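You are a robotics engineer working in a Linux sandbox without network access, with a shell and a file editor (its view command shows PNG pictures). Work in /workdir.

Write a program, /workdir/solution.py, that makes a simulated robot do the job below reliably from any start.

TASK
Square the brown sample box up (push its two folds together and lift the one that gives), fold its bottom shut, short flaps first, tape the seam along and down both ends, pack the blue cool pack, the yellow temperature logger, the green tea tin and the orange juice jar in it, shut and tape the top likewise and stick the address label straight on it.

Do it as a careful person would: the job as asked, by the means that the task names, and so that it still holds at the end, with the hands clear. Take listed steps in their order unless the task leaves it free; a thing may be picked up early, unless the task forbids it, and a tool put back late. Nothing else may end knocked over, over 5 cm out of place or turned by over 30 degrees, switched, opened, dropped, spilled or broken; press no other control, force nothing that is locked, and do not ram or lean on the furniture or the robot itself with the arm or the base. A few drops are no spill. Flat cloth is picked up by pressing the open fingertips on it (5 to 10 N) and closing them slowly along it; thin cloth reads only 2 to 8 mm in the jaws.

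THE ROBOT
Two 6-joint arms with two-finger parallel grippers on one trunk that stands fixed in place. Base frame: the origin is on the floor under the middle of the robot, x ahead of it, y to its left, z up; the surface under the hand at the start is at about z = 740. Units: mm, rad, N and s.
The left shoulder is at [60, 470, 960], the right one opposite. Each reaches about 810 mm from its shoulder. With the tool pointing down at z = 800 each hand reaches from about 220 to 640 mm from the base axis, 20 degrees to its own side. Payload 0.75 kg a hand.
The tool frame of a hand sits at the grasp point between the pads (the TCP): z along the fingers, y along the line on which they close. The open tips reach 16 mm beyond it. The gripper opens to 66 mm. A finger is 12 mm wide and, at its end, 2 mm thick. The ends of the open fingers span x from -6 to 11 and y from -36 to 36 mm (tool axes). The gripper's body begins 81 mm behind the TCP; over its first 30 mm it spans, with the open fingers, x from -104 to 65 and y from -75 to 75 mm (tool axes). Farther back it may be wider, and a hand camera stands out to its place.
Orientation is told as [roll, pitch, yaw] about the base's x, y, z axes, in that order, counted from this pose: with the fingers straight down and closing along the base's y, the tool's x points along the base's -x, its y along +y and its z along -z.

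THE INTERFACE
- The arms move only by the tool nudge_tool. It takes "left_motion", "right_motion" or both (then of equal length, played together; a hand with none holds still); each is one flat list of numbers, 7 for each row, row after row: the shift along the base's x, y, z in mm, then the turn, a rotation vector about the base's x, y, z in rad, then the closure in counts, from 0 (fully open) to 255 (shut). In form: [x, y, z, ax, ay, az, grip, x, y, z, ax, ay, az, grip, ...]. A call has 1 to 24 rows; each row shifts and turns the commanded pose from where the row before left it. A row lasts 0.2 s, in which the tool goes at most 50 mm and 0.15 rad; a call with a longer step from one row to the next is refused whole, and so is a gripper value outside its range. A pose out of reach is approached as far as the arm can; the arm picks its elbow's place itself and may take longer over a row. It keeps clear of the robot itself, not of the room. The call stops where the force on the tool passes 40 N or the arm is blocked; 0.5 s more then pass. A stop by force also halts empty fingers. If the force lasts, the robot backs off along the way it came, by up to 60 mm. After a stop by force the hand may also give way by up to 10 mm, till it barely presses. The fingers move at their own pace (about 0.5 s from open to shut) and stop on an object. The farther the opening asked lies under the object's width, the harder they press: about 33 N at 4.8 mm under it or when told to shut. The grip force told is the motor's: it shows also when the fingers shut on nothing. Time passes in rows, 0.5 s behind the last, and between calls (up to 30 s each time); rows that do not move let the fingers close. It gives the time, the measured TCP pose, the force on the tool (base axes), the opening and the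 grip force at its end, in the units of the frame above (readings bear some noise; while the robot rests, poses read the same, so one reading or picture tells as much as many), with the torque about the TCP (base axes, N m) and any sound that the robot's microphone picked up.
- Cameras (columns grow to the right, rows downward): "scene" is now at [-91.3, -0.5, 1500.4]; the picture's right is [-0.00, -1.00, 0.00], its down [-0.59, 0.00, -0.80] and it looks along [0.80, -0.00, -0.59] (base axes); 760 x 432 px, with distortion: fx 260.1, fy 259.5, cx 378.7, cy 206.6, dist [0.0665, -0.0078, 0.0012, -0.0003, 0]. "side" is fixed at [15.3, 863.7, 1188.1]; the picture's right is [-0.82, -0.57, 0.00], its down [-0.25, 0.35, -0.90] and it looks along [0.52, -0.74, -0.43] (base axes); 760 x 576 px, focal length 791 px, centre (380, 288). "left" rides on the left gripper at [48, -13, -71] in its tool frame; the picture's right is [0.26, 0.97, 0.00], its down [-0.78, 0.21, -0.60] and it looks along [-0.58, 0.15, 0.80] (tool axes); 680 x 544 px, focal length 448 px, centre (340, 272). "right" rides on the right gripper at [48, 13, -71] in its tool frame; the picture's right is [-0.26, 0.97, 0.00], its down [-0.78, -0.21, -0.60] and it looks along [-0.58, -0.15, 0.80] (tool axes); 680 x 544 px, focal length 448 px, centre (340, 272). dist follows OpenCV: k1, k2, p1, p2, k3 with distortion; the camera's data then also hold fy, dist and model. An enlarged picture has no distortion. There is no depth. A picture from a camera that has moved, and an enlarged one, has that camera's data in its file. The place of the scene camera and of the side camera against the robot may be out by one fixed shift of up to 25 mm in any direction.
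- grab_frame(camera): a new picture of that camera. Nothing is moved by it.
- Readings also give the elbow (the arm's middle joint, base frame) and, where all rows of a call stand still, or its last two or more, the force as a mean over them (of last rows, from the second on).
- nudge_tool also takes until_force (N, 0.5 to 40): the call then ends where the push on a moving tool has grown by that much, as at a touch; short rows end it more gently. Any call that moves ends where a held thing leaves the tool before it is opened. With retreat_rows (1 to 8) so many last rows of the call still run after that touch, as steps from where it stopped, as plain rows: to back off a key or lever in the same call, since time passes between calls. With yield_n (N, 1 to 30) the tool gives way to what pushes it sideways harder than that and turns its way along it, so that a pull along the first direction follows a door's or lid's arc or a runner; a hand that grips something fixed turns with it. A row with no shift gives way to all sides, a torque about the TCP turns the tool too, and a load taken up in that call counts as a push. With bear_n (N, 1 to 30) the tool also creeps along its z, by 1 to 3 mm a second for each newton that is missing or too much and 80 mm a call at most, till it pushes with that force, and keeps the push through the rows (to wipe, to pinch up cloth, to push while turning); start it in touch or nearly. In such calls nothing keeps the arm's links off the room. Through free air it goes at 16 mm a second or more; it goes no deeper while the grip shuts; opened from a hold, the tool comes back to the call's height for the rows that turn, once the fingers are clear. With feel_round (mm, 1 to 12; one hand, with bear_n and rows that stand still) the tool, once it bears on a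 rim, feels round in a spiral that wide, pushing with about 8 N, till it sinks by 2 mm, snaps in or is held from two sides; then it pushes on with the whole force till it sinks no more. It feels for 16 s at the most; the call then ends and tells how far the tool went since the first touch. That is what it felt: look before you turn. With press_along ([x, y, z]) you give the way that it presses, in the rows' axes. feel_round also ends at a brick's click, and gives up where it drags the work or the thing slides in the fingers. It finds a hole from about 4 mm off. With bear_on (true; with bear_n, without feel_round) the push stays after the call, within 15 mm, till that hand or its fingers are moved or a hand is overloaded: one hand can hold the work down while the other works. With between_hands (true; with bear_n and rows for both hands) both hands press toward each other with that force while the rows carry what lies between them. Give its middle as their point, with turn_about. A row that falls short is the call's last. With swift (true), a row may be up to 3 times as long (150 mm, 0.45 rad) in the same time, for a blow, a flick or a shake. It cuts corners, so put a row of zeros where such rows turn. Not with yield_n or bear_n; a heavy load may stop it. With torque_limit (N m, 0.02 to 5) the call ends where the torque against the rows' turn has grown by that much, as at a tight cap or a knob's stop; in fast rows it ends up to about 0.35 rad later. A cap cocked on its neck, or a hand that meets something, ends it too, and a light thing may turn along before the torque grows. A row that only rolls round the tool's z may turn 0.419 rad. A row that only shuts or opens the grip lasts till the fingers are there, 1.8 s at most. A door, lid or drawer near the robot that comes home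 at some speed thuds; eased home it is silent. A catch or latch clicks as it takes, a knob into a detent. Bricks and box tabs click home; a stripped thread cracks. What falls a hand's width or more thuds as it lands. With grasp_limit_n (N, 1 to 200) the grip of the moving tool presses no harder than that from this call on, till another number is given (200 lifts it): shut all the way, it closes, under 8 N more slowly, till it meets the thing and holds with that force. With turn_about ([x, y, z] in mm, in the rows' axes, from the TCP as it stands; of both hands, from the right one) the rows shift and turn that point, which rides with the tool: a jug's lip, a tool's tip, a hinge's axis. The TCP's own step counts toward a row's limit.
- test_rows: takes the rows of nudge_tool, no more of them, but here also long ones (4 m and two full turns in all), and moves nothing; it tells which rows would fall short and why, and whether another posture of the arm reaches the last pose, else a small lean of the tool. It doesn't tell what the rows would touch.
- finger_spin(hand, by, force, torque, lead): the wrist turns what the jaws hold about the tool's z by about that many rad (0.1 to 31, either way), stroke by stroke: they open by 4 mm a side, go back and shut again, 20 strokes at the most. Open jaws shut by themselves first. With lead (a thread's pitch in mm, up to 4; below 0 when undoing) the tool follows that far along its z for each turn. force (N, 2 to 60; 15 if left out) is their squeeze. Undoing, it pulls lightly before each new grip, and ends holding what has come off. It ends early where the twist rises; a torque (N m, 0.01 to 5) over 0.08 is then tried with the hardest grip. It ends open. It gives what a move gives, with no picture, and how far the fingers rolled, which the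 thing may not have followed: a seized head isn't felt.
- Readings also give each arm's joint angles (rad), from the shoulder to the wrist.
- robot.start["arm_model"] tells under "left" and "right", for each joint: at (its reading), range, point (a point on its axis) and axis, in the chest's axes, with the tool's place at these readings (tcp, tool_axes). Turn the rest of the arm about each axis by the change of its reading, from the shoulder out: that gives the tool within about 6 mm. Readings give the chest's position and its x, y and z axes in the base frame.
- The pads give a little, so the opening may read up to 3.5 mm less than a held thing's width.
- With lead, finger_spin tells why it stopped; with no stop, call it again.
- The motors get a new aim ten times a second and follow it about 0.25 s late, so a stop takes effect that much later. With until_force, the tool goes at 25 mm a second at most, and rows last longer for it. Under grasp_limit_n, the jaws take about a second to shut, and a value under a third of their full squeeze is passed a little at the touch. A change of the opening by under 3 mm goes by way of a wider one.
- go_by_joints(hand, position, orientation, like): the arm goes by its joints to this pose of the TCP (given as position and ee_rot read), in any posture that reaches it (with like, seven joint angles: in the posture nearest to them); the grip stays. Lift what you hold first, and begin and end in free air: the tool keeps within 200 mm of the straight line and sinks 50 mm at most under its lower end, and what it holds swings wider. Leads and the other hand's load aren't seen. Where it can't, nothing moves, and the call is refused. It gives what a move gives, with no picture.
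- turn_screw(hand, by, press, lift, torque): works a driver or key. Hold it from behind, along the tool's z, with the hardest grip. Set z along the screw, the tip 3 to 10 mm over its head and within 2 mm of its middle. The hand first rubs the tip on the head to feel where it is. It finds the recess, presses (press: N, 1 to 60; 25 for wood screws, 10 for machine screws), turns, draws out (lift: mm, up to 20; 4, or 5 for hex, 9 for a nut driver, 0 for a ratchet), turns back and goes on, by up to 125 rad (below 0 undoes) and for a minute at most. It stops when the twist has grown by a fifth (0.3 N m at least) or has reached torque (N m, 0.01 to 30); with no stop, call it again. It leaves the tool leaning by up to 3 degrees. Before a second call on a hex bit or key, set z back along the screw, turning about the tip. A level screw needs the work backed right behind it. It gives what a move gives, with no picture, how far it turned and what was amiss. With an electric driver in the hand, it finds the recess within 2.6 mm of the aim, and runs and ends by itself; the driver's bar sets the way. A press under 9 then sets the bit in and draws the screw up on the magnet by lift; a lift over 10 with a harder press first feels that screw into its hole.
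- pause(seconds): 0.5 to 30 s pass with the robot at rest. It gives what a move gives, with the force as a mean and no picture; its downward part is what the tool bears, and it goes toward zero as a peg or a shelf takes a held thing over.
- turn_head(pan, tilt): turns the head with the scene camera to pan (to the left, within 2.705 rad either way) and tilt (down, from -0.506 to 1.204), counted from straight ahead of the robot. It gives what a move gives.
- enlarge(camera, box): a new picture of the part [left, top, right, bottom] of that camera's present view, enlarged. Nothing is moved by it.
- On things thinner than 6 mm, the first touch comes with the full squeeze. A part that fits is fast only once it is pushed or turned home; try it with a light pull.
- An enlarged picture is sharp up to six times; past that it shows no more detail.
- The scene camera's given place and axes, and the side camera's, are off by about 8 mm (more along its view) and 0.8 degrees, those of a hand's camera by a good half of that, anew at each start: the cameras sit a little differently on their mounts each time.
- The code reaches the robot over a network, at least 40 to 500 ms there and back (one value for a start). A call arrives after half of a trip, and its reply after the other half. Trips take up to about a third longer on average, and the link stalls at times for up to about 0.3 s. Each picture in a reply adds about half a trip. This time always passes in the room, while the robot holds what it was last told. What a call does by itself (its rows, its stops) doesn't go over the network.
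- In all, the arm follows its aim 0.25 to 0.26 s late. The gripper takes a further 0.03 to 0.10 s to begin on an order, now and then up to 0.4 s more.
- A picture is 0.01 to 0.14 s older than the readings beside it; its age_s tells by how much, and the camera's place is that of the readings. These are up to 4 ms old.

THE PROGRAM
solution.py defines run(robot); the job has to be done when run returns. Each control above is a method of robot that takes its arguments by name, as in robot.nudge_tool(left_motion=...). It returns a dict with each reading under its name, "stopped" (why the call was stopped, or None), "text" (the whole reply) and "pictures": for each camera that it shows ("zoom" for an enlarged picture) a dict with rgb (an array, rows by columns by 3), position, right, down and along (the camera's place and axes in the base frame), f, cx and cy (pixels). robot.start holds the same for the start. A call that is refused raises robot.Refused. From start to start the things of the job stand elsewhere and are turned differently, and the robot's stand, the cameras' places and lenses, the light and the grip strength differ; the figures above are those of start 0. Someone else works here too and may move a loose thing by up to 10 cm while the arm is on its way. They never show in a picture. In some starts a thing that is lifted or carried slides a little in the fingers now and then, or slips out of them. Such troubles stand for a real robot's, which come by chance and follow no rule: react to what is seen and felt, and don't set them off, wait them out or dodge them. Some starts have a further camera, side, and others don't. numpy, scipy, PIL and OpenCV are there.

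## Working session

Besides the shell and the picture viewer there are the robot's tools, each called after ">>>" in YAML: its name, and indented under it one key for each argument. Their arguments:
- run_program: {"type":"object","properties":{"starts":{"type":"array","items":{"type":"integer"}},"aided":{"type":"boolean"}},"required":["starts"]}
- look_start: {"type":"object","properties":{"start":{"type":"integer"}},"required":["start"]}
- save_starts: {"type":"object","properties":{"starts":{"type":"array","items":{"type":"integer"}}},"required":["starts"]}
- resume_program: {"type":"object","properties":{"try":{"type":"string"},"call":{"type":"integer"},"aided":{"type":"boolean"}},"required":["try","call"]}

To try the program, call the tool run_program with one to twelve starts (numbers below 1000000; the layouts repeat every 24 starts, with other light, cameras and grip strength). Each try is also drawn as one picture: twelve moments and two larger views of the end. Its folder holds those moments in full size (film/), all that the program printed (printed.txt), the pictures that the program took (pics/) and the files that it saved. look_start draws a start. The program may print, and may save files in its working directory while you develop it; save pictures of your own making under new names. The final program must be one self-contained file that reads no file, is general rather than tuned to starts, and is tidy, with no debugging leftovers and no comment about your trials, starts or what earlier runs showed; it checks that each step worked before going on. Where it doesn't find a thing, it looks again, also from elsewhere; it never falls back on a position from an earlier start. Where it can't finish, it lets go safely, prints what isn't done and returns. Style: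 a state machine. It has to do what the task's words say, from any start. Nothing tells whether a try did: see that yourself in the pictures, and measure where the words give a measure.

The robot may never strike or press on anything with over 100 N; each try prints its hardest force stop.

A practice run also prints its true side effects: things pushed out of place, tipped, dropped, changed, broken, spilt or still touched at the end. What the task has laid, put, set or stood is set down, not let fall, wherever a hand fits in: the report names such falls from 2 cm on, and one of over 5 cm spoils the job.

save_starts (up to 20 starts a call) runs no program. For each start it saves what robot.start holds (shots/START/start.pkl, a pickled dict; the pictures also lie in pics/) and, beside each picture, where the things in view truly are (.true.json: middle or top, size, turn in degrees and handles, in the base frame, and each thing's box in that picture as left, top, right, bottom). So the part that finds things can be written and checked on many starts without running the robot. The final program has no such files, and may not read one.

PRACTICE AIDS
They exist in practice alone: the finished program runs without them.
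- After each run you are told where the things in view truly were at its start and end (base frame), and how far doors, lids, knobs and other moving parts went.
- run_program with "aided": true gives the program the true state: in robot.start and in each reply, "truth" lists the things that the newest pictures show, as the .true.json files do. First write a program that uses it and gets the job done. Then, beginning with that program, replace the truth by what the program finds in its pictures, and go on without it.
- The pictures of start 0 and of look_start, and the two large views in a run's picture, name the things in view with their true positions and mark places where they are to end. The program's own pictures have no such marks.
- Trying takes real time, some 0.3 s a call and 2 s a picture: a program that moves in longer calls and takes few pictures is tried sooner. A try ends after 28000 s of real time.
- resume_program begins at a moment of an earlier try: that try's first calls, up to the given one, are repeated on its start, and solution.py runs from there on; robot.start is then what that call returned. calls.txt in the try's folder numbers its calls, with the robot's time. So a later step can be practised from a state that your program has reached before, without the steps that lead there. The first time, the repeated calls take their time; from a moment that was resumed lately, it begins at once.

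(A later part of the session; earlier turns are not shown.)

```bash
cd /workdir && wc -l src/*.py dev/job.py && cat src/60_job.py | head -520
```

```text
   134 src/10_geometry.py
   398 src/20_arm.py
   164 src/30_vision.py
   144 src/40_calibrate.py
   311 src/50_things.py
   126 src/55_paths.py
   868 src/60_job.py
   111 dev/job.py
  2256 total
# ---------------------------------------------------------------- looking, taking and carrying

OUT_OF_PLACE = 35.0


class Bench:
    """What is known of the things on the table, and the handling that several steps of the job share."""

    def __init__(self, robot):
        self.rig = Rig(robot)
        self.left, self.right = self.arms = self.rig.arms
        self.box, self.gun, self.label, self.goods = Box(), TapeGun(), Label(), goods()
        self.loose = [*self.goods, self.gun, self.label]
        self.signs = []
        self.held = None
        self.packed = 0             # so many of the goods are in the box
        self.table_edge = 0.0       # the table reaches at least as near as this

    def neighbours(self, but=None):
        return [block for thing in self.loose if thing is not but and thing.frame is not None for block in thing.blocks()] + self.signs

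    def clearance(self, poses, blocks):
        """How far a hand at these poses stays from some blocks."""
        centres = np.vstack([place(T, HAND_BALLS[:, :3]) for T in poses])
        radii = np.tile(HAND_BALLS[:, 3], len(poses))
        return min(((block.distance(centres) - radii).min() for block in blocks), default=100.0)

    def masked(self, view, thing):
        """Marks where the other things are in a picture, so that they are not taken for this one."""
        mask = np.zeros(view.rgb.shape[:2], np.uint8)
        for other in (self.box, self.gun, self.goods[-1]):
            if other is not thing and other in (self.box, *self.loose) and other.frame is not None:
                for part in other.parts(other.shape):
                    points = place(inverse(view.pose) @ other.frame, part)
                    if points[:, 2].min() > 20:
                        paint(mask, view.pixels(points), 1)
        view.shaded = cv2.dilate(mask, np.ones((5, 5), np.uint8)) > 0
        return view

    def close_up(self, points, margin=35):
        return self.rig.head_view(np.vstack([points + margin * way for way in (X, Y, -X, -Y)]))

    def search_views(self):
        """Pictures of the table: from the head, again with the hands out of the way, then from the hands."""
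        yield table_view(self.rig)
        self.hands_away()
        yield table_view(self.rig)
        for arm in self.arms:
            for x, y in ((330, 330), (290, 580), (440, 470), (380, 170)):
                self.swing({arm: shift(x, arm.sign * y, 1060) @ DOWN})
                yield self.rig.hand_view(arm)
            self.swing({arm: rest_pose(arm)})

    def glance(self, thing, arm=None):
        """Measures a thing near where it was, with a hand's camera or else the head's; gives whether it is there."""
        if arm and self.accept(thing, thing.track(self.masked(self.rig.hand_view(arm), thing))):
            return True
        return self.accept(thing, thing.track(self.masked(self.close_up(thing.points()), thing)))

    def search(self, thing):
        for view in self.search_views():
            if self.accept(thing, thing.spot(self.masked(view, thing))):
                self.glance(thing)
                return
        raise Trouble("I cannot find the " + thing.name)

    def see(self, thing):
        if thing.frame is None or not self.glance(thing):
            self.search(thing)

    def finds_in_place(self, thing, goals, arm=None):
        """Brings hands to their goals and measures a thing again; gives whether it has stayed where it was."""
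        before = thing.frame
        self.swing(goals)
        if not self.glance(thing, arm):
            self.search(thing)
            self.swing(goals)
        return thing.off(before) < 15

    @staticmethod
    def accept(thing, fit):
        agreement, frame, shape = fit
        if agreement > thing.enough:
            thing.frame, thing.shape = on_table(*frame[:2, 3], wrap(heading(frame[:, 0]) - 10, thing.period) + 10), shape
        return agreement > thing.enough

    def look_from(self, arm, eyes, target):
        """A picture of a place by a hand's camera, from that one of the points which the arm reaches best."""
        paths = [[aim(eye, target - eye, X + Y) @ turn(Z, roll) @ turn(X, -10) @ inverse(arm.mount)]
                 for eye in eyes for roll in range(0, 360, 30)]
        self.swing({arm: max(paths, key=lambda path: arm.ease(path)[0] - 0.05 * path[0][2, 2])})
        return self.rig.hand_view(arm)

    def swing(self, goals):
        self.rig.obstacles = self.signs + ([] if self.box.frame is None else self.box.blocks())
        self.rig.swing(goals)

    def hands_away(self):
        self.swing({arm: rest_pose(arm) for arm in self.arms})

    def approach(self, path_for, arms=None):
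        """Brings hands to the starts of their paths, and lays these out anew from where the box then stands."""
        def paths():
            return {arm: path_for(arm.sign) for arm in arms or self.arms}

        for _ in range(3):
            if self.finds_in_place(self.box, paths()):
                return paths()
        raise Trouble("the box does not stay where I saw it")

    def follow(self, paths, first, last=None, **options):
        self.rig.move({arm: path[first:last] for arm, path in paths.items()}, **options)

    def carry(self, course, station, opening=24):
        """Takes the box by its end walls between both hands, along a course to a station."""
        def path_for(sign):
            holds = course(self.box, sign, station)
            (first, before), (last, after) = [(B @ shift(0, sign * 22, 0) @ hold, B @ shift(0, sign * 40, 0) @ hold)
                                              for B, hold in (holds[0], holds[-1])]
            return [raised(before, 60), first, *(B @ hold for B, hold in holds), last, raised(after, 60)]

        def inward(i):
            line = unit(place(paths[self.right][i], TIP) - place(paths[self.left][i], TIP))
            return {arm: arm.sign * 8.5 * line for arm in self.arms}

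        self.left.opening = self.right.opening = opening
        paths = self.approach(path_for)
        self.follow(paths, 1, 2, free=True)
        self.rig.settle(*self.arms, within=2.5)
        self.follow(paths, 2, 3, speed=40)
        self.rig.press(inward(2))
        for i in range(3, len(paths[self.left]) - 2):
            if np.linalg.norm(place(self.left.now, TIP) - place(self.right.now, TIP)) < 2 * END - 7:
                raise Trouble("the box is not between my hands")
            self.left.push, self.right.push = inward(i).values()
            self.follow(paths, i, i + 1, speed=80, rest=0)
        self.rig.press({arm: np.zeros(3) for arm in self.arms})
        self.box.frame = station
        self.follow(paths, -2, speed=70)

    def pick(self, arm, thing, seats, grips, width, opening, way_up=straight_up, then=()):
        """Grips a thing on the table. Of the ways it may be seated in the grips, the handiest is taken."""
        def path(frame, seat, grip):
            T = frame @ seat @ grip
            look = arm.within_reach(raised(T @ shift(20, 0, -70), 30))
            return [look, T @ shift(0, 0, -40), T, *way_up(T), *(later @ grip for later in then)]

        def handiest(frame):
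            rated = []
            for seat, (rank, grip) in itertools.product(seats, enumerate(grips)):
                poses = path(frame, seat, grip)
                ease = arm.ease(poses)[0]
                off_box = self.clearance(finely(poses[:4]), Thing.blocks(self.box))
                wants = np.minimum([300 * (ease - 0.05), self.clearance(poses[1:3], self.neighbours(thing)) - 8,
                                    2 * (off_box - 10), (off_box - 35) / 10], 0).sum()
                rated.append((wants + ease - 100 * (1 - seat[2, 2]) - rank * (thing is self.gun), seat, grip))
            return max(rated, key=lambda option: option[0])

        self.see(thing)
        for attempt in range(4):
            for _ in range(2):
                if thing in self.goods[:2] and handiest(thing.frame)[0] < -9:
                    self.draw_aside(arm, thing, lambda frame: handiest(frame)[0])
            _, seat, grip = handiest(thing.frame)
            arm.opening, frame = opening, thing.frame
            if not self.finds_in_place(thing, {arm: path(frame, seat, grip)}, arm):
                continue
            frame = thing.frame @ turn(Z, round(heading((inverse(thing.frame) @ frame)[:, 0]) / thing.period) * thing.period)
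            look, before, there = path(frame, seat, grip)[:3]
            self.rig.move({arm: before}, free=True)
            self.rig.settle(arm, within=2.5)
            if attempt > 1 or thing.shows_in(self.masked(self.rig.hand_view(arm), thing)):
                break
            self.rig.move({arm: look}, free=True)
            self.see(thing)
        else:
            raise Trouble("the %s does not stay where I saw it" % thing.name)
        self.rig.move({arm: there}, speed=60)
        self.rig.jaws({arm: 0}, 5)
        if abs(arm.width - width) > 5:
            self.rig.jaws({arm: opening})
            raise Trouble("I did not get hold of the " + thing.name)
        miss = step(np.eye(4), inverse(there) @ arm.now) * (1, 0, 1, 0, 1, 0)       # the jaws take up the rest
        self.held = Hold(arm, thing, grip @ stepped(np.eye(4), miss), way_up(there), width)
        if thing.way_home is None or not thing.astray and thing.off(thing.way_home[0]) > OUT_OF_PLACE:
            thing.way_home = [T @ inverse(grip) for T in (there, *way_up(there))]
        self.loose.remove(thing)

    def draw_aside(self, arm, thing, merit):
        """Slides a flat thing that is hard to get at to a better place, with the fingertips on top of it."""
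        def room_round(way):
            return min(block.distance(thing.points() + way).min() for block in self.neighbours(thing) + self.box.blocks())

        ways = [length * vec(cos(angle), sin(angle), 0) for length in (45, 90) for angle in range(0, 360, 30)]
        ways = [way for way in ways if min(room_round(way / 2), room_round(way)) > min(room_round(0) - 2, 12)
                and (thing.points() + way)[:, 0].min() > self.table_edge]
        if not ways:
            return
        way = max(ways, key=lambda way: merit(pose(way) @ thing.frame) - np.linalg.norm(way) / 100)
        top = vec(*thing.frame[:2, 3], thing.points()[:, 2].max() + 3)
        outward = unit((top - arm.shoulder) * (1, 1, 0))
        T = tips(pose(top), (0, 0, 0), outward - Z, np.cross(Z, outward))
        arm.opening = 22
        self.swing({arm: [raised(T, 90), T, pose(way) @ T]})
        self.rig.move({arm: T}, speed=70)
        self.rig.press({arm: -4 * Z})
        self.rig.move({arm: pose(way) @ T}, speed=40)
        arm.push = np.zeros(3)
        self.rig.move({arm: [raised(arm.goal, 20), arm.within_reach(raised(arm.goal, 90))]})
        thing.frame = pose(way) @ thing.frame
        self.see(thing)

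    def lift(self, weight, more_balls=()):
        hold = self.held
        balls = np.array([*((*part.mean(0), np.ptp(part, axis=0).max() / 2) for part in hold.thing.solids), *more_balls])
        balls[:, :3] = place(inverse(hold.grip), balls[:, :3])
        hold.arm.load, hold.arm.load_balls = (weight, balls[:len(hold.thing.solids), :3].mean(0)), balls
        self.rig.move({hold.arm: hold.way_up}, speed=80, rate=25)
        hold.check()

    def see_gun_in_hand(self):
        """Measures how the gun sits in the fingers, in which it may have slid or swivelled; gives whether it is seen."""
        hold, arm, fits = self.held, self.held.arm, []
        guesses = [arm.now @ turn(Y, swivel) @ inverse(hold.first_grip) @ shift(slide, 0, 0) for swivel in (-4, -15, -27) for slide in (0, 25)]
        view = self.close_up(np.vstack([place(guess, np.vstack(self.gun.solids)) for guess in guesses]), 20)
        for guess in guesses:
            agreement, frame, _ = self.gun.handle.fit([view], guess, IN_HAND, (24, 14, 8, 4))
            more, frame, _ = self.gun.fit([view], frame, IN_HAND, (14, 8, 4))
            fits.append(((agreement + more) / 2, frame))
        agreement, frame = max(fits, key=lambda fit: fit[0])
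        if agreement > 0.55:
            hold.grip = inverse(frame) @ arm.now
        return agreement > 0.55

    def set_down(self, T):
        """Lowers the hand with the held thing to this pose, and lets the thing go."""
        hold, arm = self.held, self.held.arm
        self.rig.move({arm: raised(T, -1.5)}, speed=50, rate=25)
        hold.check()
        self.unload()
        self.rig.jaws({arm: min(arm.width + 14, OPENING)})
        self.rig.move({arm: T @ shift(0, 0, -35)}, speed=60)

    def unload(self):
        self.held = None
        for arm in self.arms:
            arm.load, arm.load_balls, arm.push_point = (0.0, np.zeros(3)), np.zeros((0, 4)), TIP

    def put_back(self):
        """Takes the held thing back the way it came."""
        arm, thing = self.held.arm, self.held.thing
        grip = pose(self.held.grip[:3, 3], self.held.first_grip[:3, :3])
        way = [pose(5 * unit((arm.shoulder - T[:3, 3]) * (1, 1, 0))) @ T @ grip for T in thing.way_home]
        self.swing({arm: way[::-1]})
        self.rig.move({arm: way[:0:-1]}, speed=80, rate=25)
        self.set_down(way[0])
        thing.frame = on_table(*thing.way_home[0][:2, 3], heading(thing.way_home[0][:, 0]))
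        self.mislay(thing)
        self.rig.move({arm: arm.within_reach(raised(way[0] @ shift(0, 0, -70), 30))})

    def lay_down(self):
        """Lowers the held thing where it is till it touches, and lets it go."""
        arm = self.held.arm
        with suppress(Trouble):
            self.rig.move({arm: raised(arm.goal, TABLE + 30 - arm.goal[2, 3])}, speed=25, until_force=6)
        self.mislay(self.held.thing)
        self.unload()
        self.rig.jaws({arm: OPENING})

    def mislay(self, thing):
        thing.astray = True
        if thing not in self.loose:
            self.loose.append(thing)

    def station(self, slanted=False):
        """A place for the upright box that both hands reach and that has room round it. For taping it stands aslant."""
        def merit(at):
            free = min((block.distance(vec(*at, TABLE + 10)) for block in self.neighbours()), default=300)
            return min(free, 185) + min(at[0] - self.table_edge - SIDE, 0) - 0.3 * np.linalg.norm(at - best)

        packing = self.box.stage == "top" and self.packed < len(self.goods)
        best = vec(366, 40) if packing else vec(356, -40) if slanted else vec(376, 10)
        x, y = max(itertools.product(range(356, 397, 10), range(-50, 51, 10)), key=merit)
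        return on_table(x, y, slanted * np.interp(y, (-50, 50), (53, 61)))

    def bring_box(self, slack=22, slanted=False):
        """Sees to it that the upright box stands at its station."""
        for leeway in (1, 1, 1.3, 1.7, 2.2):
            self.see(self.box)
            station = self.station(slanted)
            off = inverse(station) @ self.box.frame
            if np.linalg.norm(off[:3, 3]) < slack * leeway and abs(heading(off[:, 0])) < (5 if slanted else 7) * leeway:
                return
            lag = self.packed * heading(off[:, 0]) / 50             # the filled box trails the hands that turn it
            self.carry(shifting, shift(2.5 * lag, 2 * lag, 0) @ station @ turn(Z, -1.25 * lag))
        raise Trouble("I cannot bring the box to its place")


class Hold:
    """A thing in a hand: the tool's pose in the thing's frame, and the hand's way up from where it took the thing."""

    def __init__(self, arm, thing, grip, way_up, width):
        self.arm, self.thing, self.way_up, self.width = arm, thing, way_up, width
        self.grip = self.first_grip = grip

    def has_stayed(self, slide, swivel):
        """Whether the thing has moved in the fingers by less than so many mm and degrees."""
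        change = step(self.first_grip, self.grip)
        return np.linalg.norm(change[:3]) < slide and np.degrees(np.linalg.norm(change[3:])) < swivel

    def check(self):
        if self.arm.width < self.width - 8:
            raise Slip("the %s slipped out of my fingers" % self.thing.name)


# ---------------------------------------------------------------- the job

PACKING = (                     # place across the box, height over its floor, yaw; grip height and lean; width, weight
    (-5, 0, 90, 21, 20, 54, 1.4), (-5, 24, 90, 20, 20, 40, 0.6), (60, -3, 165, 26, 30, 54, 0.8), (-66, -3, 0, 33, 24, 44, 1.2))
TAPING_COURSE = ((-180, 20, 125), (-160, -40, 148), (-130, 4, 158), (-110, 12, 88), (0, 12, 80), (128, 12, 66), (137, 0, 0), (130, -38, 12))
LABEL_PLACE = shift(-45, 0, TOP) @ turn(Z, -90)
STEPS = ("square the box up", "shut and tape its bottom", *("pack the " + thing.name for thing in goods()),
         "shut and tape its top", "stick the label on straight")
FALLBACK = {                    # where the job is taken up after trouble in a state, if not in the same one
    "square_up": "check_stance", "stand_up": "check_stance", "fold_long_flaps": "fold_short_flaps",
    "take_gun": "hold_shut", "check_gun": "hold_shut", "tape": "return_gun", "fetch_gun": "return_gun",
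    "check_tape": "hold_shut", "turn_over": "check_turned", "pack": "check_packed", "check_packed": "pack",
    "lay_label": "check_label", "check_label": "take_label", "finish": "done"}


class Job(Bench):
    """The state machine: each state is a method that gives the name of the next."""

    def __init__(self, robot):
        super().__init__(robot)
        self.state = "survey"
        self.to_do = list(STEPS)
        self.visits = Counter()
        self.site = None            # where the box is to lie once it is square

    def survey(self):
        self.hands_away()
        self.rig.face_table()
        flat = next((flat for flat in map(spot_flat_box, self.search_views()) if flat is not None), None)
        if flat is None:
            raise Trouble("I cannot find the flat box")
        self.box.frame = calibrate(self.rig, flat) @ shift(0, WIDTH / 2, 0)
        view = table_view(self.rig)
        self.signs = spot_signs(view)
        for thing in self.loose[::-1]:
            if not self.accept(thing, thing.spot(self.masked(view, thing))):
                self.see(thing)
        self.table_edge = min(self.box.points()[:, 0].min() + 15, *(thing.points()[:, 0].min() for thing in self.loose))
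        return "make_room"

    def squaring_merit(self, frame):
        """How well both hands get at the flat box if it lies in this frame."""
        box = Box()
        box.frame, box.shape = frame @ shift(0, -SLIDE, 0), vec(86, 0, 0, 0, 0)
        merits = [2 * (19 - abs(heading(frame[:, 0])))]
        for arm in self.arms:
            poses = [on_fold(frame, arm.sign, 2, 5), on_fold(frame, arm.sign, 42), on_fold(box.frame, arm.sign, 90)]
            poses += [raised(poses[0], 100), raised(box.centre @ shift(0, arm.sign * 40, 0) @ on_end(arm.sign, 0, 60, 28), 80)]
            poses += [on_fold(box.frame, -1, angle) for angle in (108, 132) if arm is self.right]
            merits += [self.clearance(poses, self.neighbours()) - 3, 2 * (self.clearance(poses, [BASE_PLATE]) - 8),
                       poses[0][0, 3] - self.table_edge - 60,
                       min(590 - np.linalg.norm(place(T, -HAND * Z) - arm.shoulder) for T in poses)]
        return np.minimum(merits, 0).sum()

    def make_room(self):
        """Slides the flat box to where there is room for the fingers beside its folds."""
        def room_round(frame):
            return min(block.distance(place(frame, outline)).min() for block in self.neighbours())

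        self.box.shape[0], self.box.play[0] = 2, 0
        self.see(self.box)
        start, outline = self.box.frame, flat_box_edges(False).points[::3] - WIDTH / 2 * Y
        middle, yaw = place(start, (0, -WIDTH / 2, 0)), heading(start[:, 0])
        least, best = min(room_round(start) - 2, 5), (self.squaring_merit(start) + 3, None)
        for x, y, angle in itertools.product(range(-120, 61, 20), range(-50, 51, 10), (0, -yaw / 3, -yaw * 2 / 3, -6, 6)):
            effort, frame = 0.03 * np.hypot(x, y) + 0.1 * abs(angle), shift(x, y, 0) @ turn(Z, angle, middle) @ start
            if -effort > best[0] and place(frame, outline)[:, 0].min() > min(190, self.table_edge - 20) and min(map(room_round, between(start, frame, 3))) > least:
                best = max(best, (self.squaring_merit(frame) - effort, frame), key=lambda pair: pair[0])
        if best[1] is not None:
            self.left.opening = self.right.opening = 50
            paths = self.approach(lambda sign: [on_flat_box(self.box.frame, sign, 100), on_flat_box(self.box.frame, sign),
                                                on_flat_box(best[1], sign), on_flat_box(best[1], sign, 100)])
            self.follow(paths, 1, 2, speed=80)
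            self.rig.press({arm: -4 * Z for arm in self.arms})
            self.follow(paths, 2, 3, speed=50, rate=15)
            self.rig.press({arm: np.zeros(3) for arm in self.arms})
            self.follow(paths, 3)
            self.box.frame = best[1]
            self.see(self.box)
        self.site = self.box.frame @ shift(0, -SLIDE, 0)
        return "square_up"

    def open_corners(self, angle, force, down, speed, over=0.0, slide=0.0):
        """Lifts the right fold till the corners stand at this angle, while both hands push the folds together."""
        box, along = self.box, self.box.frame[:3, 1]
        self.left.push = -force * along - down * Z
        self.right.push = force * along - min(angle / 10, 3) * Z
        count = int(abs(angle - box.shape[0]) / 3) + 1
        stops = [(box.frame @ shift(0, -way, 0), corner) for way, corner in np.linspace((0, box.shape[0]), (slide, angle), count + 1)[1:]]
        self.rig.move({arm: [raised(on_fold(frame, arm.sign, corner), over * (arm is self.right)) for frame, corner in stops]
                       for arm in self.arms}, speed=speed)
        box.frame, box.shape[0] = stops[-1]

    def take_folds(self, over=0.0):
        """Sets the fingertips against both folds of the lying box, the right one so much higher."""
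        box = self.box
        back = 5 + box.shape[0] / 6
        paths = self.approach(lambda sign: [raised(on_fold(box.frame, sign, box.shape[0], back), height) for height in (100, 14, 0)])
        self.follow(paths, 1, 2, speed=70, free=True)
        self.rig.settle(*self.arms, within=2.5)
        self.left.push = -3 * Z
        self.rig.move({arm: raised(path[2], over * (arm is self.right)) for arm, path in paths.items()}, speed=30)
        box.frame = box.frame @ shift(0, back, 0)
        self.rig.move({self.right: raised(on_fold(box.frame, -1, box.shape[0], -2), over)}, speed=30)
        return paths

    def open_flat_box(self):
        """Squeezes the flat box and lifts its right fold, till that gives."""
        def span():
            return np.linalg.norm(place(left.now, TIP) - place(right.now, (4, -33, 8)))

        box, left, right = self.box, self.left, self.right
        for over in (0, 0, 8, 0, 6, 0, 10, 0):        # pushing level with the fold loosens a box that stays flat
            paths = self.take_folds(over)
            self.rig.press({left: -19 * box.frame[:3, 1] - 4 * Z, right: 20 * box.frame[:3, 1] - 1.5 * Z})
            flat = span()
            self.open_corners(12, 20, 4, 15, over)
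            self.open_corners(30, 12, 2, 25, over)
            if span() < flat - 4 and not over:
                return
            self.open_corners(2, 3, 2, 40, over)
            left.push = right.push = np.zeros(3)
            self.rig.move({arm: path[::-1] for arm, path in paths.items()}, speed=70)
        raise Trouble("the box stays flat")

    def square_up(self):
        box, rig, left, right = self.box, self.rig, self.left, self.right
        left.opening = right.opening = OPENING
        if box.shape[0] < 20:
            box.shape[0] = 2
            self.open_flat_box()
        else:
            self.take_folds()
        box.play[0] = 20
        self.open_corners(max(45, box.shape[0]), 4, 0, 50)
        self.open_corners(95, 2.5, 0, 50, slide=max(place(inverse(self.site), box.frame[:3, 3])[1], 0))
        right.push = -3 * Z
        rig.move({right: raised(right.goal, -5)}, rest=2)
        left.push = np.zeros(3)
        rig.move({left: [pose(box.frame[:3, 1:3] @ way) @ left.goal for way in ((25, 25), (100, 100), (180, 160))]}, speed=80)
        rig.move({right: [on_fold(box.frame, -1, angle) for angle in range(104, 137, 4)]}, speed=60)
        rig.call("pause", seconds=6.5)              # held past square, the creases take a set
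        right.push = np.zeros(3)
        rig.move({right: [on_right_wall(box.frame, angle) for angle in range(130, 75, -3)]}, speed=45)
        rig.move({right: [raised(on_right_wall(box.frame @ shift(0, -25, 0), 76), height) for height in (10, 70)]})
        box.shape[0] = 88
        self.see(box)
        if box.shape[0] < 73:
            raise Trouble("the box sprang back to %.0f degrees" % box.shape[0])
        return "stand_up"

    def stand_up(self):
        self.carry(standing_up, self.station(), 50)
        self.box.stage, self.box.shape, self.box.play = "bottom", vec(88, 0, 0, 0, 0), vec(10, 0, 0, 0, 0)
        return "check_stance"

    def check_stance(self):
        """Sees whether the open box lies flat, lies square or stands, and goes on from there."""
        box, fits = self.box, []
        self.hands_away()
        view = self.masked(self.close_up(box.points(), 150), box)
        for box.stage in ("lying", "bottom"):
            box.shape, box.play = vec(88, 0, 0, 0, 0), vec(10 if box.stage == "bottom" else 20, 0, 0, 0, 0)
            fits.append((box.spot(view), box.stage, box.play))
        fit, box.stage, box.play = max(fits, key=lambda stance: stance[0][0])
        if not self.accept(box, fit):
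            self.search(box)
        if box.stage == "bottom":
            self.to_do.pop(0)
            return "fold_short_flaps"
        return "stand_up" if box.shape[0] > 73 else "square_up" if box.shape[0] > 20 else "make_room"

    def fold_short_flaps(self):
        """Folds them far past level, so that they lie level once they have sprung back."""
        box = self.box
        self.bring_box(40)
        self.left.opening = self.right.opening = 20
        paths = self.approach(lambda sign: [raised(on_short_flap(box.centre, sign, -35), 50)]
                              + [on_short_flap(box.centre, sign, angle) for angle in range(-20, 171, 10)])
        self.follow(paths, 1, 2, free=True)
        self.follow(paths, 2, speed=70)
        self.rig.move({arm: path[:11:-1] + [raised(path[10], 100)] for arm, path in paths.items()})
        box.shape[3:], box.play[3:] = 88, 0
        return "fold_long_flaps"

    def fold_long_flaps(self):
        box = self.box
        self.bring_box(slanted=True)
        view = self.masked(self.close_up(box.points(), 60), box)
        if max(box.stands_out(view, flap, 0) for flap in (3, 4)) > 0.7 and self.tries() < 3:
            raise Trouble("a short flap still stands up")
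        self.left.opening = self.right.opening = 0
        angles = np.linspace(box.shape[1:3].min() - 18, 90, 14)
        paths = self.approach(lambda sign: [raised(on_long_flap(box.centre, sign, angles[0] - 20), 60)]
                              + [on_long_flap(box.centre, sign, angle) for angle in angles])
        self.follow(paths, 1, 2, free=True)
        for first, last in ((2, 10), (10, None)):
            self.follow(paths, first, last, speed=60)
            if max(np.linalg.norm(arm.trail()) for arm in self.arms) > 32:
                raise Trouble("a long flap does not go down")
        self.rig.press({arm: -7 * Z for arm in self.arms})
        self.left.push = self.right.push = np.zeros(3)
        self.rig.move({arm: path[:7:-1] + [raised(path[6], 70)] for arm, path in paths.items()}, speed=70)
        box.shape[1:3], box.play[1:3] = 47, 20
        return "hold_shut"
```

```bash
cd /workdir && sed -n 521,868p src/60_job.py
```

```text
    def hold_shut(self):
        box, left = self.box, self.left
        left.opening = OPENING
        self.swing({self.right: rest_pose(self.right)})
        paths = self.approach(lambda sign: [astride_seam(box.top, height) for height in (110, 80, 4)], [left])
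        self.follow(paths, 1, 2, free=True)
        self.rig.settle(left)
        self.follow(paths, 2, speed=50)
        self.rig.press({left: -14 * Z})
        self.rig.press({left: -np.interp(np.linalg.norm(left.force), (26, 34), (14, 11)) * Z})      # well under the force stop
        box.shape[:], box.play[:] = 90, 0
        if abs(left.trail()[2]) > 14 or not self.glance(box):
            raise Trouble("the flaps are not shut under my hand")
        box.play[1:3] = 25
        return "take_gun"

    def lift_gun(self, then=()):
        def way_up(T):
            return max((on_edge(T, aside) for aside in (0, 10, 20, 30)),
                       key=lambda way: min(self.clearance([way[0], *between(*way[:2], 3)], self.neighbours(self.gun)), 14))

        if not self.held:
            seats = [turn(X, lean, GUN_GRIP[:3, 3]) for lean in range(0, 19, 2)]
            self.pick(self.right, self.gun, seats, [GUN_GRIP @ turn(Y, tilt) for tilt in (0, 5, 10)], 22, 50, way_up, then)
            self.lift(4.3, [(*ROLLER - 15 * X, 35)])

    def take_gun(self):
        self.lift_gun([gun_at(self.box.top, *stop) for stop in TAPING_COURSE])
        return "check_gun"

    def check_gun(self):
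        def course(grip):
            return [gun_at(self.box.top, *stop) @ grip for stop in TAPING_COURSE]

        def least_bend_of_wrist():
            return np.abs(self.right.track(finely(course(self.held.grip)), self.right.aim_joints)[:, 4]).min()

        self.swing({self.right: course(self.held.first_grip)})
        self.held.check()
        if (self.see_gun_in_hand() and self.held.has_stayed(14, 16) and least_bend_of_wrist() > 0.14) or self.tries() % 3 == 0:
            return "tape"
        self.put_back()
        return "take_gun"

    def roller(self, drooping=False):
        """Where the gun's roller is: along the seam and over it. A nose that is held back or droops pries the jaws apart."""
        grip, angle = self.held.grip, np.interp(self.right.width - self.held.width, (0.3, 0.7, 1.5, 4), (0, 4, 7, 14))
        twisted = turn(Z, -angle if drooping else angle, grip[:3, 3])
        return place(inverse(self.box.top) @ self.right.now @ inverse(grip) @ twisted, ROLLER)[::2]

    def roll(self, *stops, push=(0, 0), **options):
        """Leads the roller through stops (along the seam, over it, the handle's slope), pushing along and up."""
        self.right.push = self.box.top[:3, ::2] @ push
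        self.rig.move({self.right: [gun_at(self.box.top, *stop) @ self.held.grip for stop in stops]}, **options)
        self.held.check()
        if self.right.width > self.held.width + 5.5:
            raise Trouble("the tape gun is caught and pries my fingers open")

    def roll_on(self, stop, way, mark, **options):
        """Leads the roller to a stop and on along a way, till it has got to a mark in spite of what holds it back."""
        stop = np.array(stop, float)
        for _ in range(5):
            self.roll(stop, speed=40, **options)
            short = (mark - self.roller(drooping=stop[2] < 45)) @ way
            if short < 0:
                return stop
            stop[:2] += vec(*way) * (short + 3)
        raise Trouble("the tape gun is caught")

    def first_slope(self):
        """How flat the handle can lie at the far wall, where a sign may stand behind it."""
        def room_behind(slope):
            butt = place(gun_at(self.box.top, -160, -40, slope), (-108, 0, 30))
            return min((sign.distance(butt) for sign in self.signs), default=100)

        return next((slope for slope in range(148, 124, -2) if room_behind(slope) > 35), 124)

    def last_slope(self):
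        """How flat the handle can lie at the near wall, where the robot keeps the hand off its plate."""
        def height_of_hand(slope):
            q = self.right.joints_for(gun_at(self.box.top, OFF_END, -42, slope) @ self.held.grip, self.right.aim_joints)
            return place(self.right.command_for(q, 0), -95 * Z)[2]

        return next((slope for slope in range(6, 30) if height_of_hand(slope) > 934), 30)

    def tape(self):
        box, rig, left, right = self.box, self.rig, self.left, self.right
        right.push_point = place(inverse(self.held.grip), ROLLER)
        box.frame = box.frame @ shift((-5, 0, 5)[self.tries() % 3], 0, 0)       # a further strip is aimed a little aside
        slope = self.first_slope()
        self.roll((-160, -40, slope), free=True)
        rig.settle(right, within=2.5)
        self.held.width = right.width
        self.roll((-OFF_END, -40, slope), speed=40)
        rig.press({right: 7 * box.top[:3, 0]})
        height = self.roll_on((3 - OFF_END, 0, slope + 10), (0, 1), -12, push=(7, 0))[1]
        self.roll((-OFF_END, max(height, 28), slope - 8), (-OFF_END, 28, 105), speed=50)
        along = self.roll_on((-103, 28, 88), (1, 0), -111)[0]
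        self.roll((along, 12, 85), push=(0, -5), speed=30)
        self.roll((-70, 12, 85), push=(1, -5), speed=50)
        self.roll((-15, 12, 80), push=(1, -5), speed=50)
        self.held.grip = shift(14 - self.roller()[1], 0, 0) @ self.held.grip    # the box's top tells where the roller is
        left.push = np.zeros(3)
        rig.move({left: [raised(left.goal, 40), shift(0, 80, 110) @ left.goal]}, speed=80)
        self.swing({left: [beside_seam(box.top, height) for height in (50, 0)]})
        rig.move({left: beside_seam(box.top, 4)}, speed=50)
        rig.press({left: -12 * Z})
        self.roll_on((128, 12, 66), (1, 0), 113, push=(0, -5))
        slope = self.last_slope()
        height = self.roll_on((OFF_END + 5, 12, slope - 10), (0, -1), -13, free=True)[1]
        self.roll((OFF_END - 1, height, slope - 10), speed=30)
        rig.press({right: -7 * box.top[:3, 0]})
        self.roll((OFF_END - 5, height - 30, slope), push=(-7, 0), speed=40)
        self.roll((OFF_END - 3, height - 30, 58), push=(-4, 0))
        self.roll((OFF_END + 25, -25, 58), (175, 60, 65), (150, 100, 75), speed=70)
        left.push = np.zeros(3)
        rig.move({left: shift(0, 40, 90) @ left.goal})
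        return "return_gun"

    def return_gun(self):
        if self.held:
            self.put_back()
        self.hands_away()
        self.box.shape[1:3] = 80
        self.see(self.box)
        if self.tries() < 4:
            self.see(self.gun)
            self.gun.astray = self.gun.off(self.gun.way_home[0]) > OUT_OF_PLACE
        return "fetch_gun" if self.gun.astray and self.tries() < 3 else "check_tape"

    def fetch_gun(self):
        self.lift_gun()
        return "return_gun"

    def taped_along(self):
        """Sees at which places the seam on top, and then the near end wall, are taped."""
        view = self.close_up(self.box.points())
        return (tape_contrast(view, self.box.top, range(-110, 111, 20)) > 0.15,
                tape_contrast(view, self.box.end_wall(0), (12, 31, 50)) > 0.15)

    def check_tape(self):
        """The tape is to run all along the seam and well down both ends."""
        box = self.box
        if self.taped_along()[0].mean() < 0.5:
            raise Trouble("the seam is not taped")
        box.shape[:], box.play[:] = 90, 0
        self.see(box)
        seam, near = self.taped_along()
        eyes = place(box.top, [(-270, 130, 100), (-230, 150, 100), (-260, 70, 120)])
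        far = tape_contrast(self.look_from(self.right, eyes, place(box.end_wall(180), 25 * X)), box.end_wall(180), (12, 31, 50)) > 0.15
        self.hands_away()
        depth = 3 if self.tries() == 1 else 2
        if not all([*seam, *near[:depth], *far[:depth]]):
            raise Trouble("the tape has gaps")
        self.to_do.pop(0)
        return "turn_over" if box.stage == "bottom" else "take_label"

    def turn_over(self):
        self.bring_box()
        self.carry(turning_over, self.station())
        return "check_turned"

    def check_turned(self):
        self.hands_away()
        self.see(self.box)
        if self.taped_along()[0].mean() > 0.7:
            return "turn_over"
        self.box.stage, self.box.shape, self.box.play = "top", vec(90, 0, 0, 0, 0), vec(4, 5, 5, 5, 5)
        self.see(self.box)
        return "spread_flaps"

    def spread_flaps(self):
        """Bends the long flaps outward to let the hand in."""
        box = self.box
        self.bring_box(60)
        self.left.opening = self.right.opening = 0
        paths = self.approach(lambda sign: [raised(inside_long_flap(box.centre, sign, 10), 70)]
                              + [inside_long_flap(box.centre, sign, angle) for angle in range(10, -81, -10)])
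        self.follow(paths, 1, 2, free=True)
        self.follow(paths, 2, speed=60)
        self.rig.move({arm: path[:2:-1] + path[:1] for arm, path in paths.items()}, speed=90)
        box.shape[1:3], box.play[1:3] = -30, 20
        self.hands_away()
        self.see(box)
        return "pack" if box.stage == "top" and self.packed < len(self.goods) else "fold_short_flaps"

    def pack(self):
        box, left = self.box, self.left
        thing, (across, height, yaw, *how, width, weight) = self.goods[self.packed], PACKING[self.packed]

        def spot(over=0.0, spread=1.0):
            return box.centre @ shift(across * spread, 0, FLOOR + height + over) @ turn(Z, yaw)

        def sinks(over, spread):
            self.rig.move({left: spot(over, spread) @ grip}, speed=50)
            return left.now[2, 3] < left.goal[2, 3] + 8

        if left.ease([spot(over) @ item_grip(*how) for over in (130, -5)])[0] < 0.1:
            self.bring_box(15)
            self.hands_away()
        self.pick(left, thing, [turn(Z, angle) for angle in range(0, 360, thing.period)], [item_grip(*how)], width, OPENING)
        self.lift(weight)
        grip = self.held.grip
        self.approach(lambda sign: [shift(0, 70, 0) @ spot(195 - height) @ grip, spot() @ grip], [left])
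        above = spot(75, 0.85) @ grip
        self.rig.move({left: [shift(0, 15, 55) @ above, above]}, free=True)
        self.rig.settle(left)
        for spread in (1, 1.08, 1.16):
            self.rig.move({left: [raised(left.goal, max(spot(55)[2, 3] - (left.goal @ inverse(grip))[2, 3], 0)), spot(55, spread) @ grip]}, speed=50)
            if sinks(28, spread) and sinks(10, spread):
                break
        else:
            raise Trouble("the %s does not go down into the box" % thing.name)
        self.set_down(spot(0, spread) @ grip)
        self.rig.move({left: [shift(0, 15, 100) @ left.goal, shift(0, 70, 180) @ left.goal]})
        return "check_packed"

    def check_packed(self):
        thing, centre = self.goods[self.packed], self.box.centre
        self.left.opening = OPENING
        views = (self.look_from(self.left, place(centre, [(x, y, 300) for y in (30, 70)]), place(centre, (x, 0, FLOOR))) for x in (0, -50, 50))
        if not any(areas_in_box(view, centre)[self.packed] > 300 for view in views):
            self.mislay(thing)
            raise Trouble("the %s is not in the box" % thing.name)
        self.loose = [other for other in self.loose if other is not thing]
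        self.packed += 1
        self.to_do.pop(0)
        return "pack" if self.packed < len(self.goods) else "fold_short_flaps"

    def label_spot(self, height=0.0):
        """Where the label is aimed: it lands a little short and turned."""
        return self.box.centre @ LABEL_PLACE @ shift(2, 6, height) @ turn(Z, 2)

    def on_label(self, x, y, height):
        return tips(self.label_spot() @ shift(x, y, height) @ turn(Z, 20), (0, 0, 0), (0, -cos(52), -sin(52)), X)

    def take_label(self):
        label = self.label
        if heading(self.box.frame[:, 0]) > 57:          # the right wrist would be straight over the box
            self.carry(shifting, on_table(*self.box.frame[:2, 3], 46))
            self.hands_away()
        self.pick(self.right, label, [np.eye(4)], [label_grip(bearing) for bearing in (45, 60, 75, 90)], 4, 44,
                  then=[self.label_spot(over - LABEL_HEIGHT) for over in (110, 0)])
        self.rig.move({self.right: [label.frame @ shift(-back, 0, up) @ self.held.grip for back, up in ((15, 15), (30, 130))]}, speed=50)
        return "lay_label"

    def lay_label(self):
        """Lowers the label on the box, pins it with the left hand and draws the right fingers out."""
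        rig, left, right = self.rig, self.left, self.right
        grip = shift(0, 0, -LABEL_HEIGHT) @ self.held.grip
        left.opening = 50
        self.approach(lambda sign: [self.on_label(-10, 55, 120), self.on_label(20, 5, 0)] if sign > 0
                      else [self.label_spot(over) @ grip for over in (110, 0)])
        if self.glance(self.label):
            raise Slip("the label has stayed on its feeder")
        rig.move({right: self.label_spot(90) @ grip}, free=True)
        rig.settle(right)
        self.unload()
        rig.move({right: self.label_spot(4) @ grip}, speed=40)
        rig.move({left: [self.on_label(20, 5, 30), self.on_label(20, 5, 4)]}, speed=70)
        rig.press({left: -10 * Z})
        rig.jaws({right: 10}, 5)
        rig.move({right: pose(-55 * unit(right.goal[:3, 2] * (1, 1, 0))) @ right.goal}, speed=30)
        rig.move({right: raised(right.goal, 90)})
        self.swing({right: rest_pose(right)})
        for x, y in ((-20, -22), (-20, 22), (20, 22), (20, -22)):
            left.push = np.zeros(3)
            rig.move({left: [raised(left.goal, 25), self.on_label(x, y, 25), self.on_label(x, y, 4)]}, speed=70)
            rig.press({left: -7 * Z})
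        left.push = np.zeros(3)
        rig.move({left: raised(left.goal, 80)})
        return "check_label"

    def check_label(self):
        if self.held:
            return "lay_label"
        self.hands_away()
        self.see(self.box)
        guess = self.box.centre @ LABEL_PLACE @ shift(0, 0, -LABEL_HEIGHT)
        agreement, frame, _ = self.label.fit([self.close_up(self.box.points(), 0)], guess, reaches=(30, 16, 8, 4))
        if agreement < 0.5:
            self.mislay(self.label)
            raise Trouble("the label is not on the box")
        if abs(heading((inverse(guess) @ frame)[:, 0])) < 8:
            self.to_do.pop(0)
        return "finish"

    def finish(self):
        if self.to_do:
            self.let_go()
        if self.held:
            self.attempt(self.lay_down)
            self.let_go()
        if self.gun.astray and not (self.attempt(self.glance, self.gun) and self.gun.off(self.gun.way_home[0]) < OUT_OF_PLACE):
            self.to_do.append("put the tape gun back in its place")
        print("Not done: " + ", ".join(self.to_do) if self.to_do else "The parcel is done.")
        return "done"

    def ease_off(self, arm):
        """Takes a hand off what it touches and up."""
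        away = -2 * arm.push
        if self.held and self.held.arm is arm and self.held.thing is self.gun:
            away = 15 * unit((arm.goal - self.box.frame)[:3, 3] * (1, 1, 0))
        if not (self.held and self.held.arm is arm):
            arm.opening = min(arm.width + 10, OPENING)
        back, arm.push = pose(away) @ arm.goal, np.zeros(3)
        self.rig.move({arm: [back, arm.within_reach(raised(back, np.clip(1040 - back[2, 3], 70, 170)))]}, speed=70)

    def let_go(self):
        """Eases the hands off, puts back what is held, save the sticky label, and takes the hands out of the way."""
        for arm in self.arms[::-1]:
            self.attempt(self.ease_off, arm)
        if self.held and self.held.thing is not self.label:
            self.attempt(self.put_back)
        if not self.held:
            self.attempt(self.hands_away)

    def attempt(self, action, *arguments):
        """Gives what the action gives, or None if it runs into trouble."""
        try:
            return action(*arguments)
        except (Trouble, ValueError, LookupError, cv2.error) as trouble:
            print("Trouble in %s: %s" % (action.__name__, trouble))
            if isinstance(trouble, Slip) and self.held:
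                self.mislay(self.held.thing)
                self.unload()
            return None

    def tries(self):
        """How often the present state has been entered for the present step of the job."""
        return self.visits[self.state, len(self.to_do)]

    def advance(self):
        """Runs the present state and goes on to the next."""
        self.visits[self.state, len(self.to_do)] += 1
        if self.tries() > 7:
            self.state = "finish"
        following = self.attempt(getattr(self, self.state))
        if following is None:
            self.let_go()
        self.state = following or FALLBACK.get(self.state, self.state)


def run(robot):
    job = Job(robot)
    while job.state != "done":
        job.advance()
```

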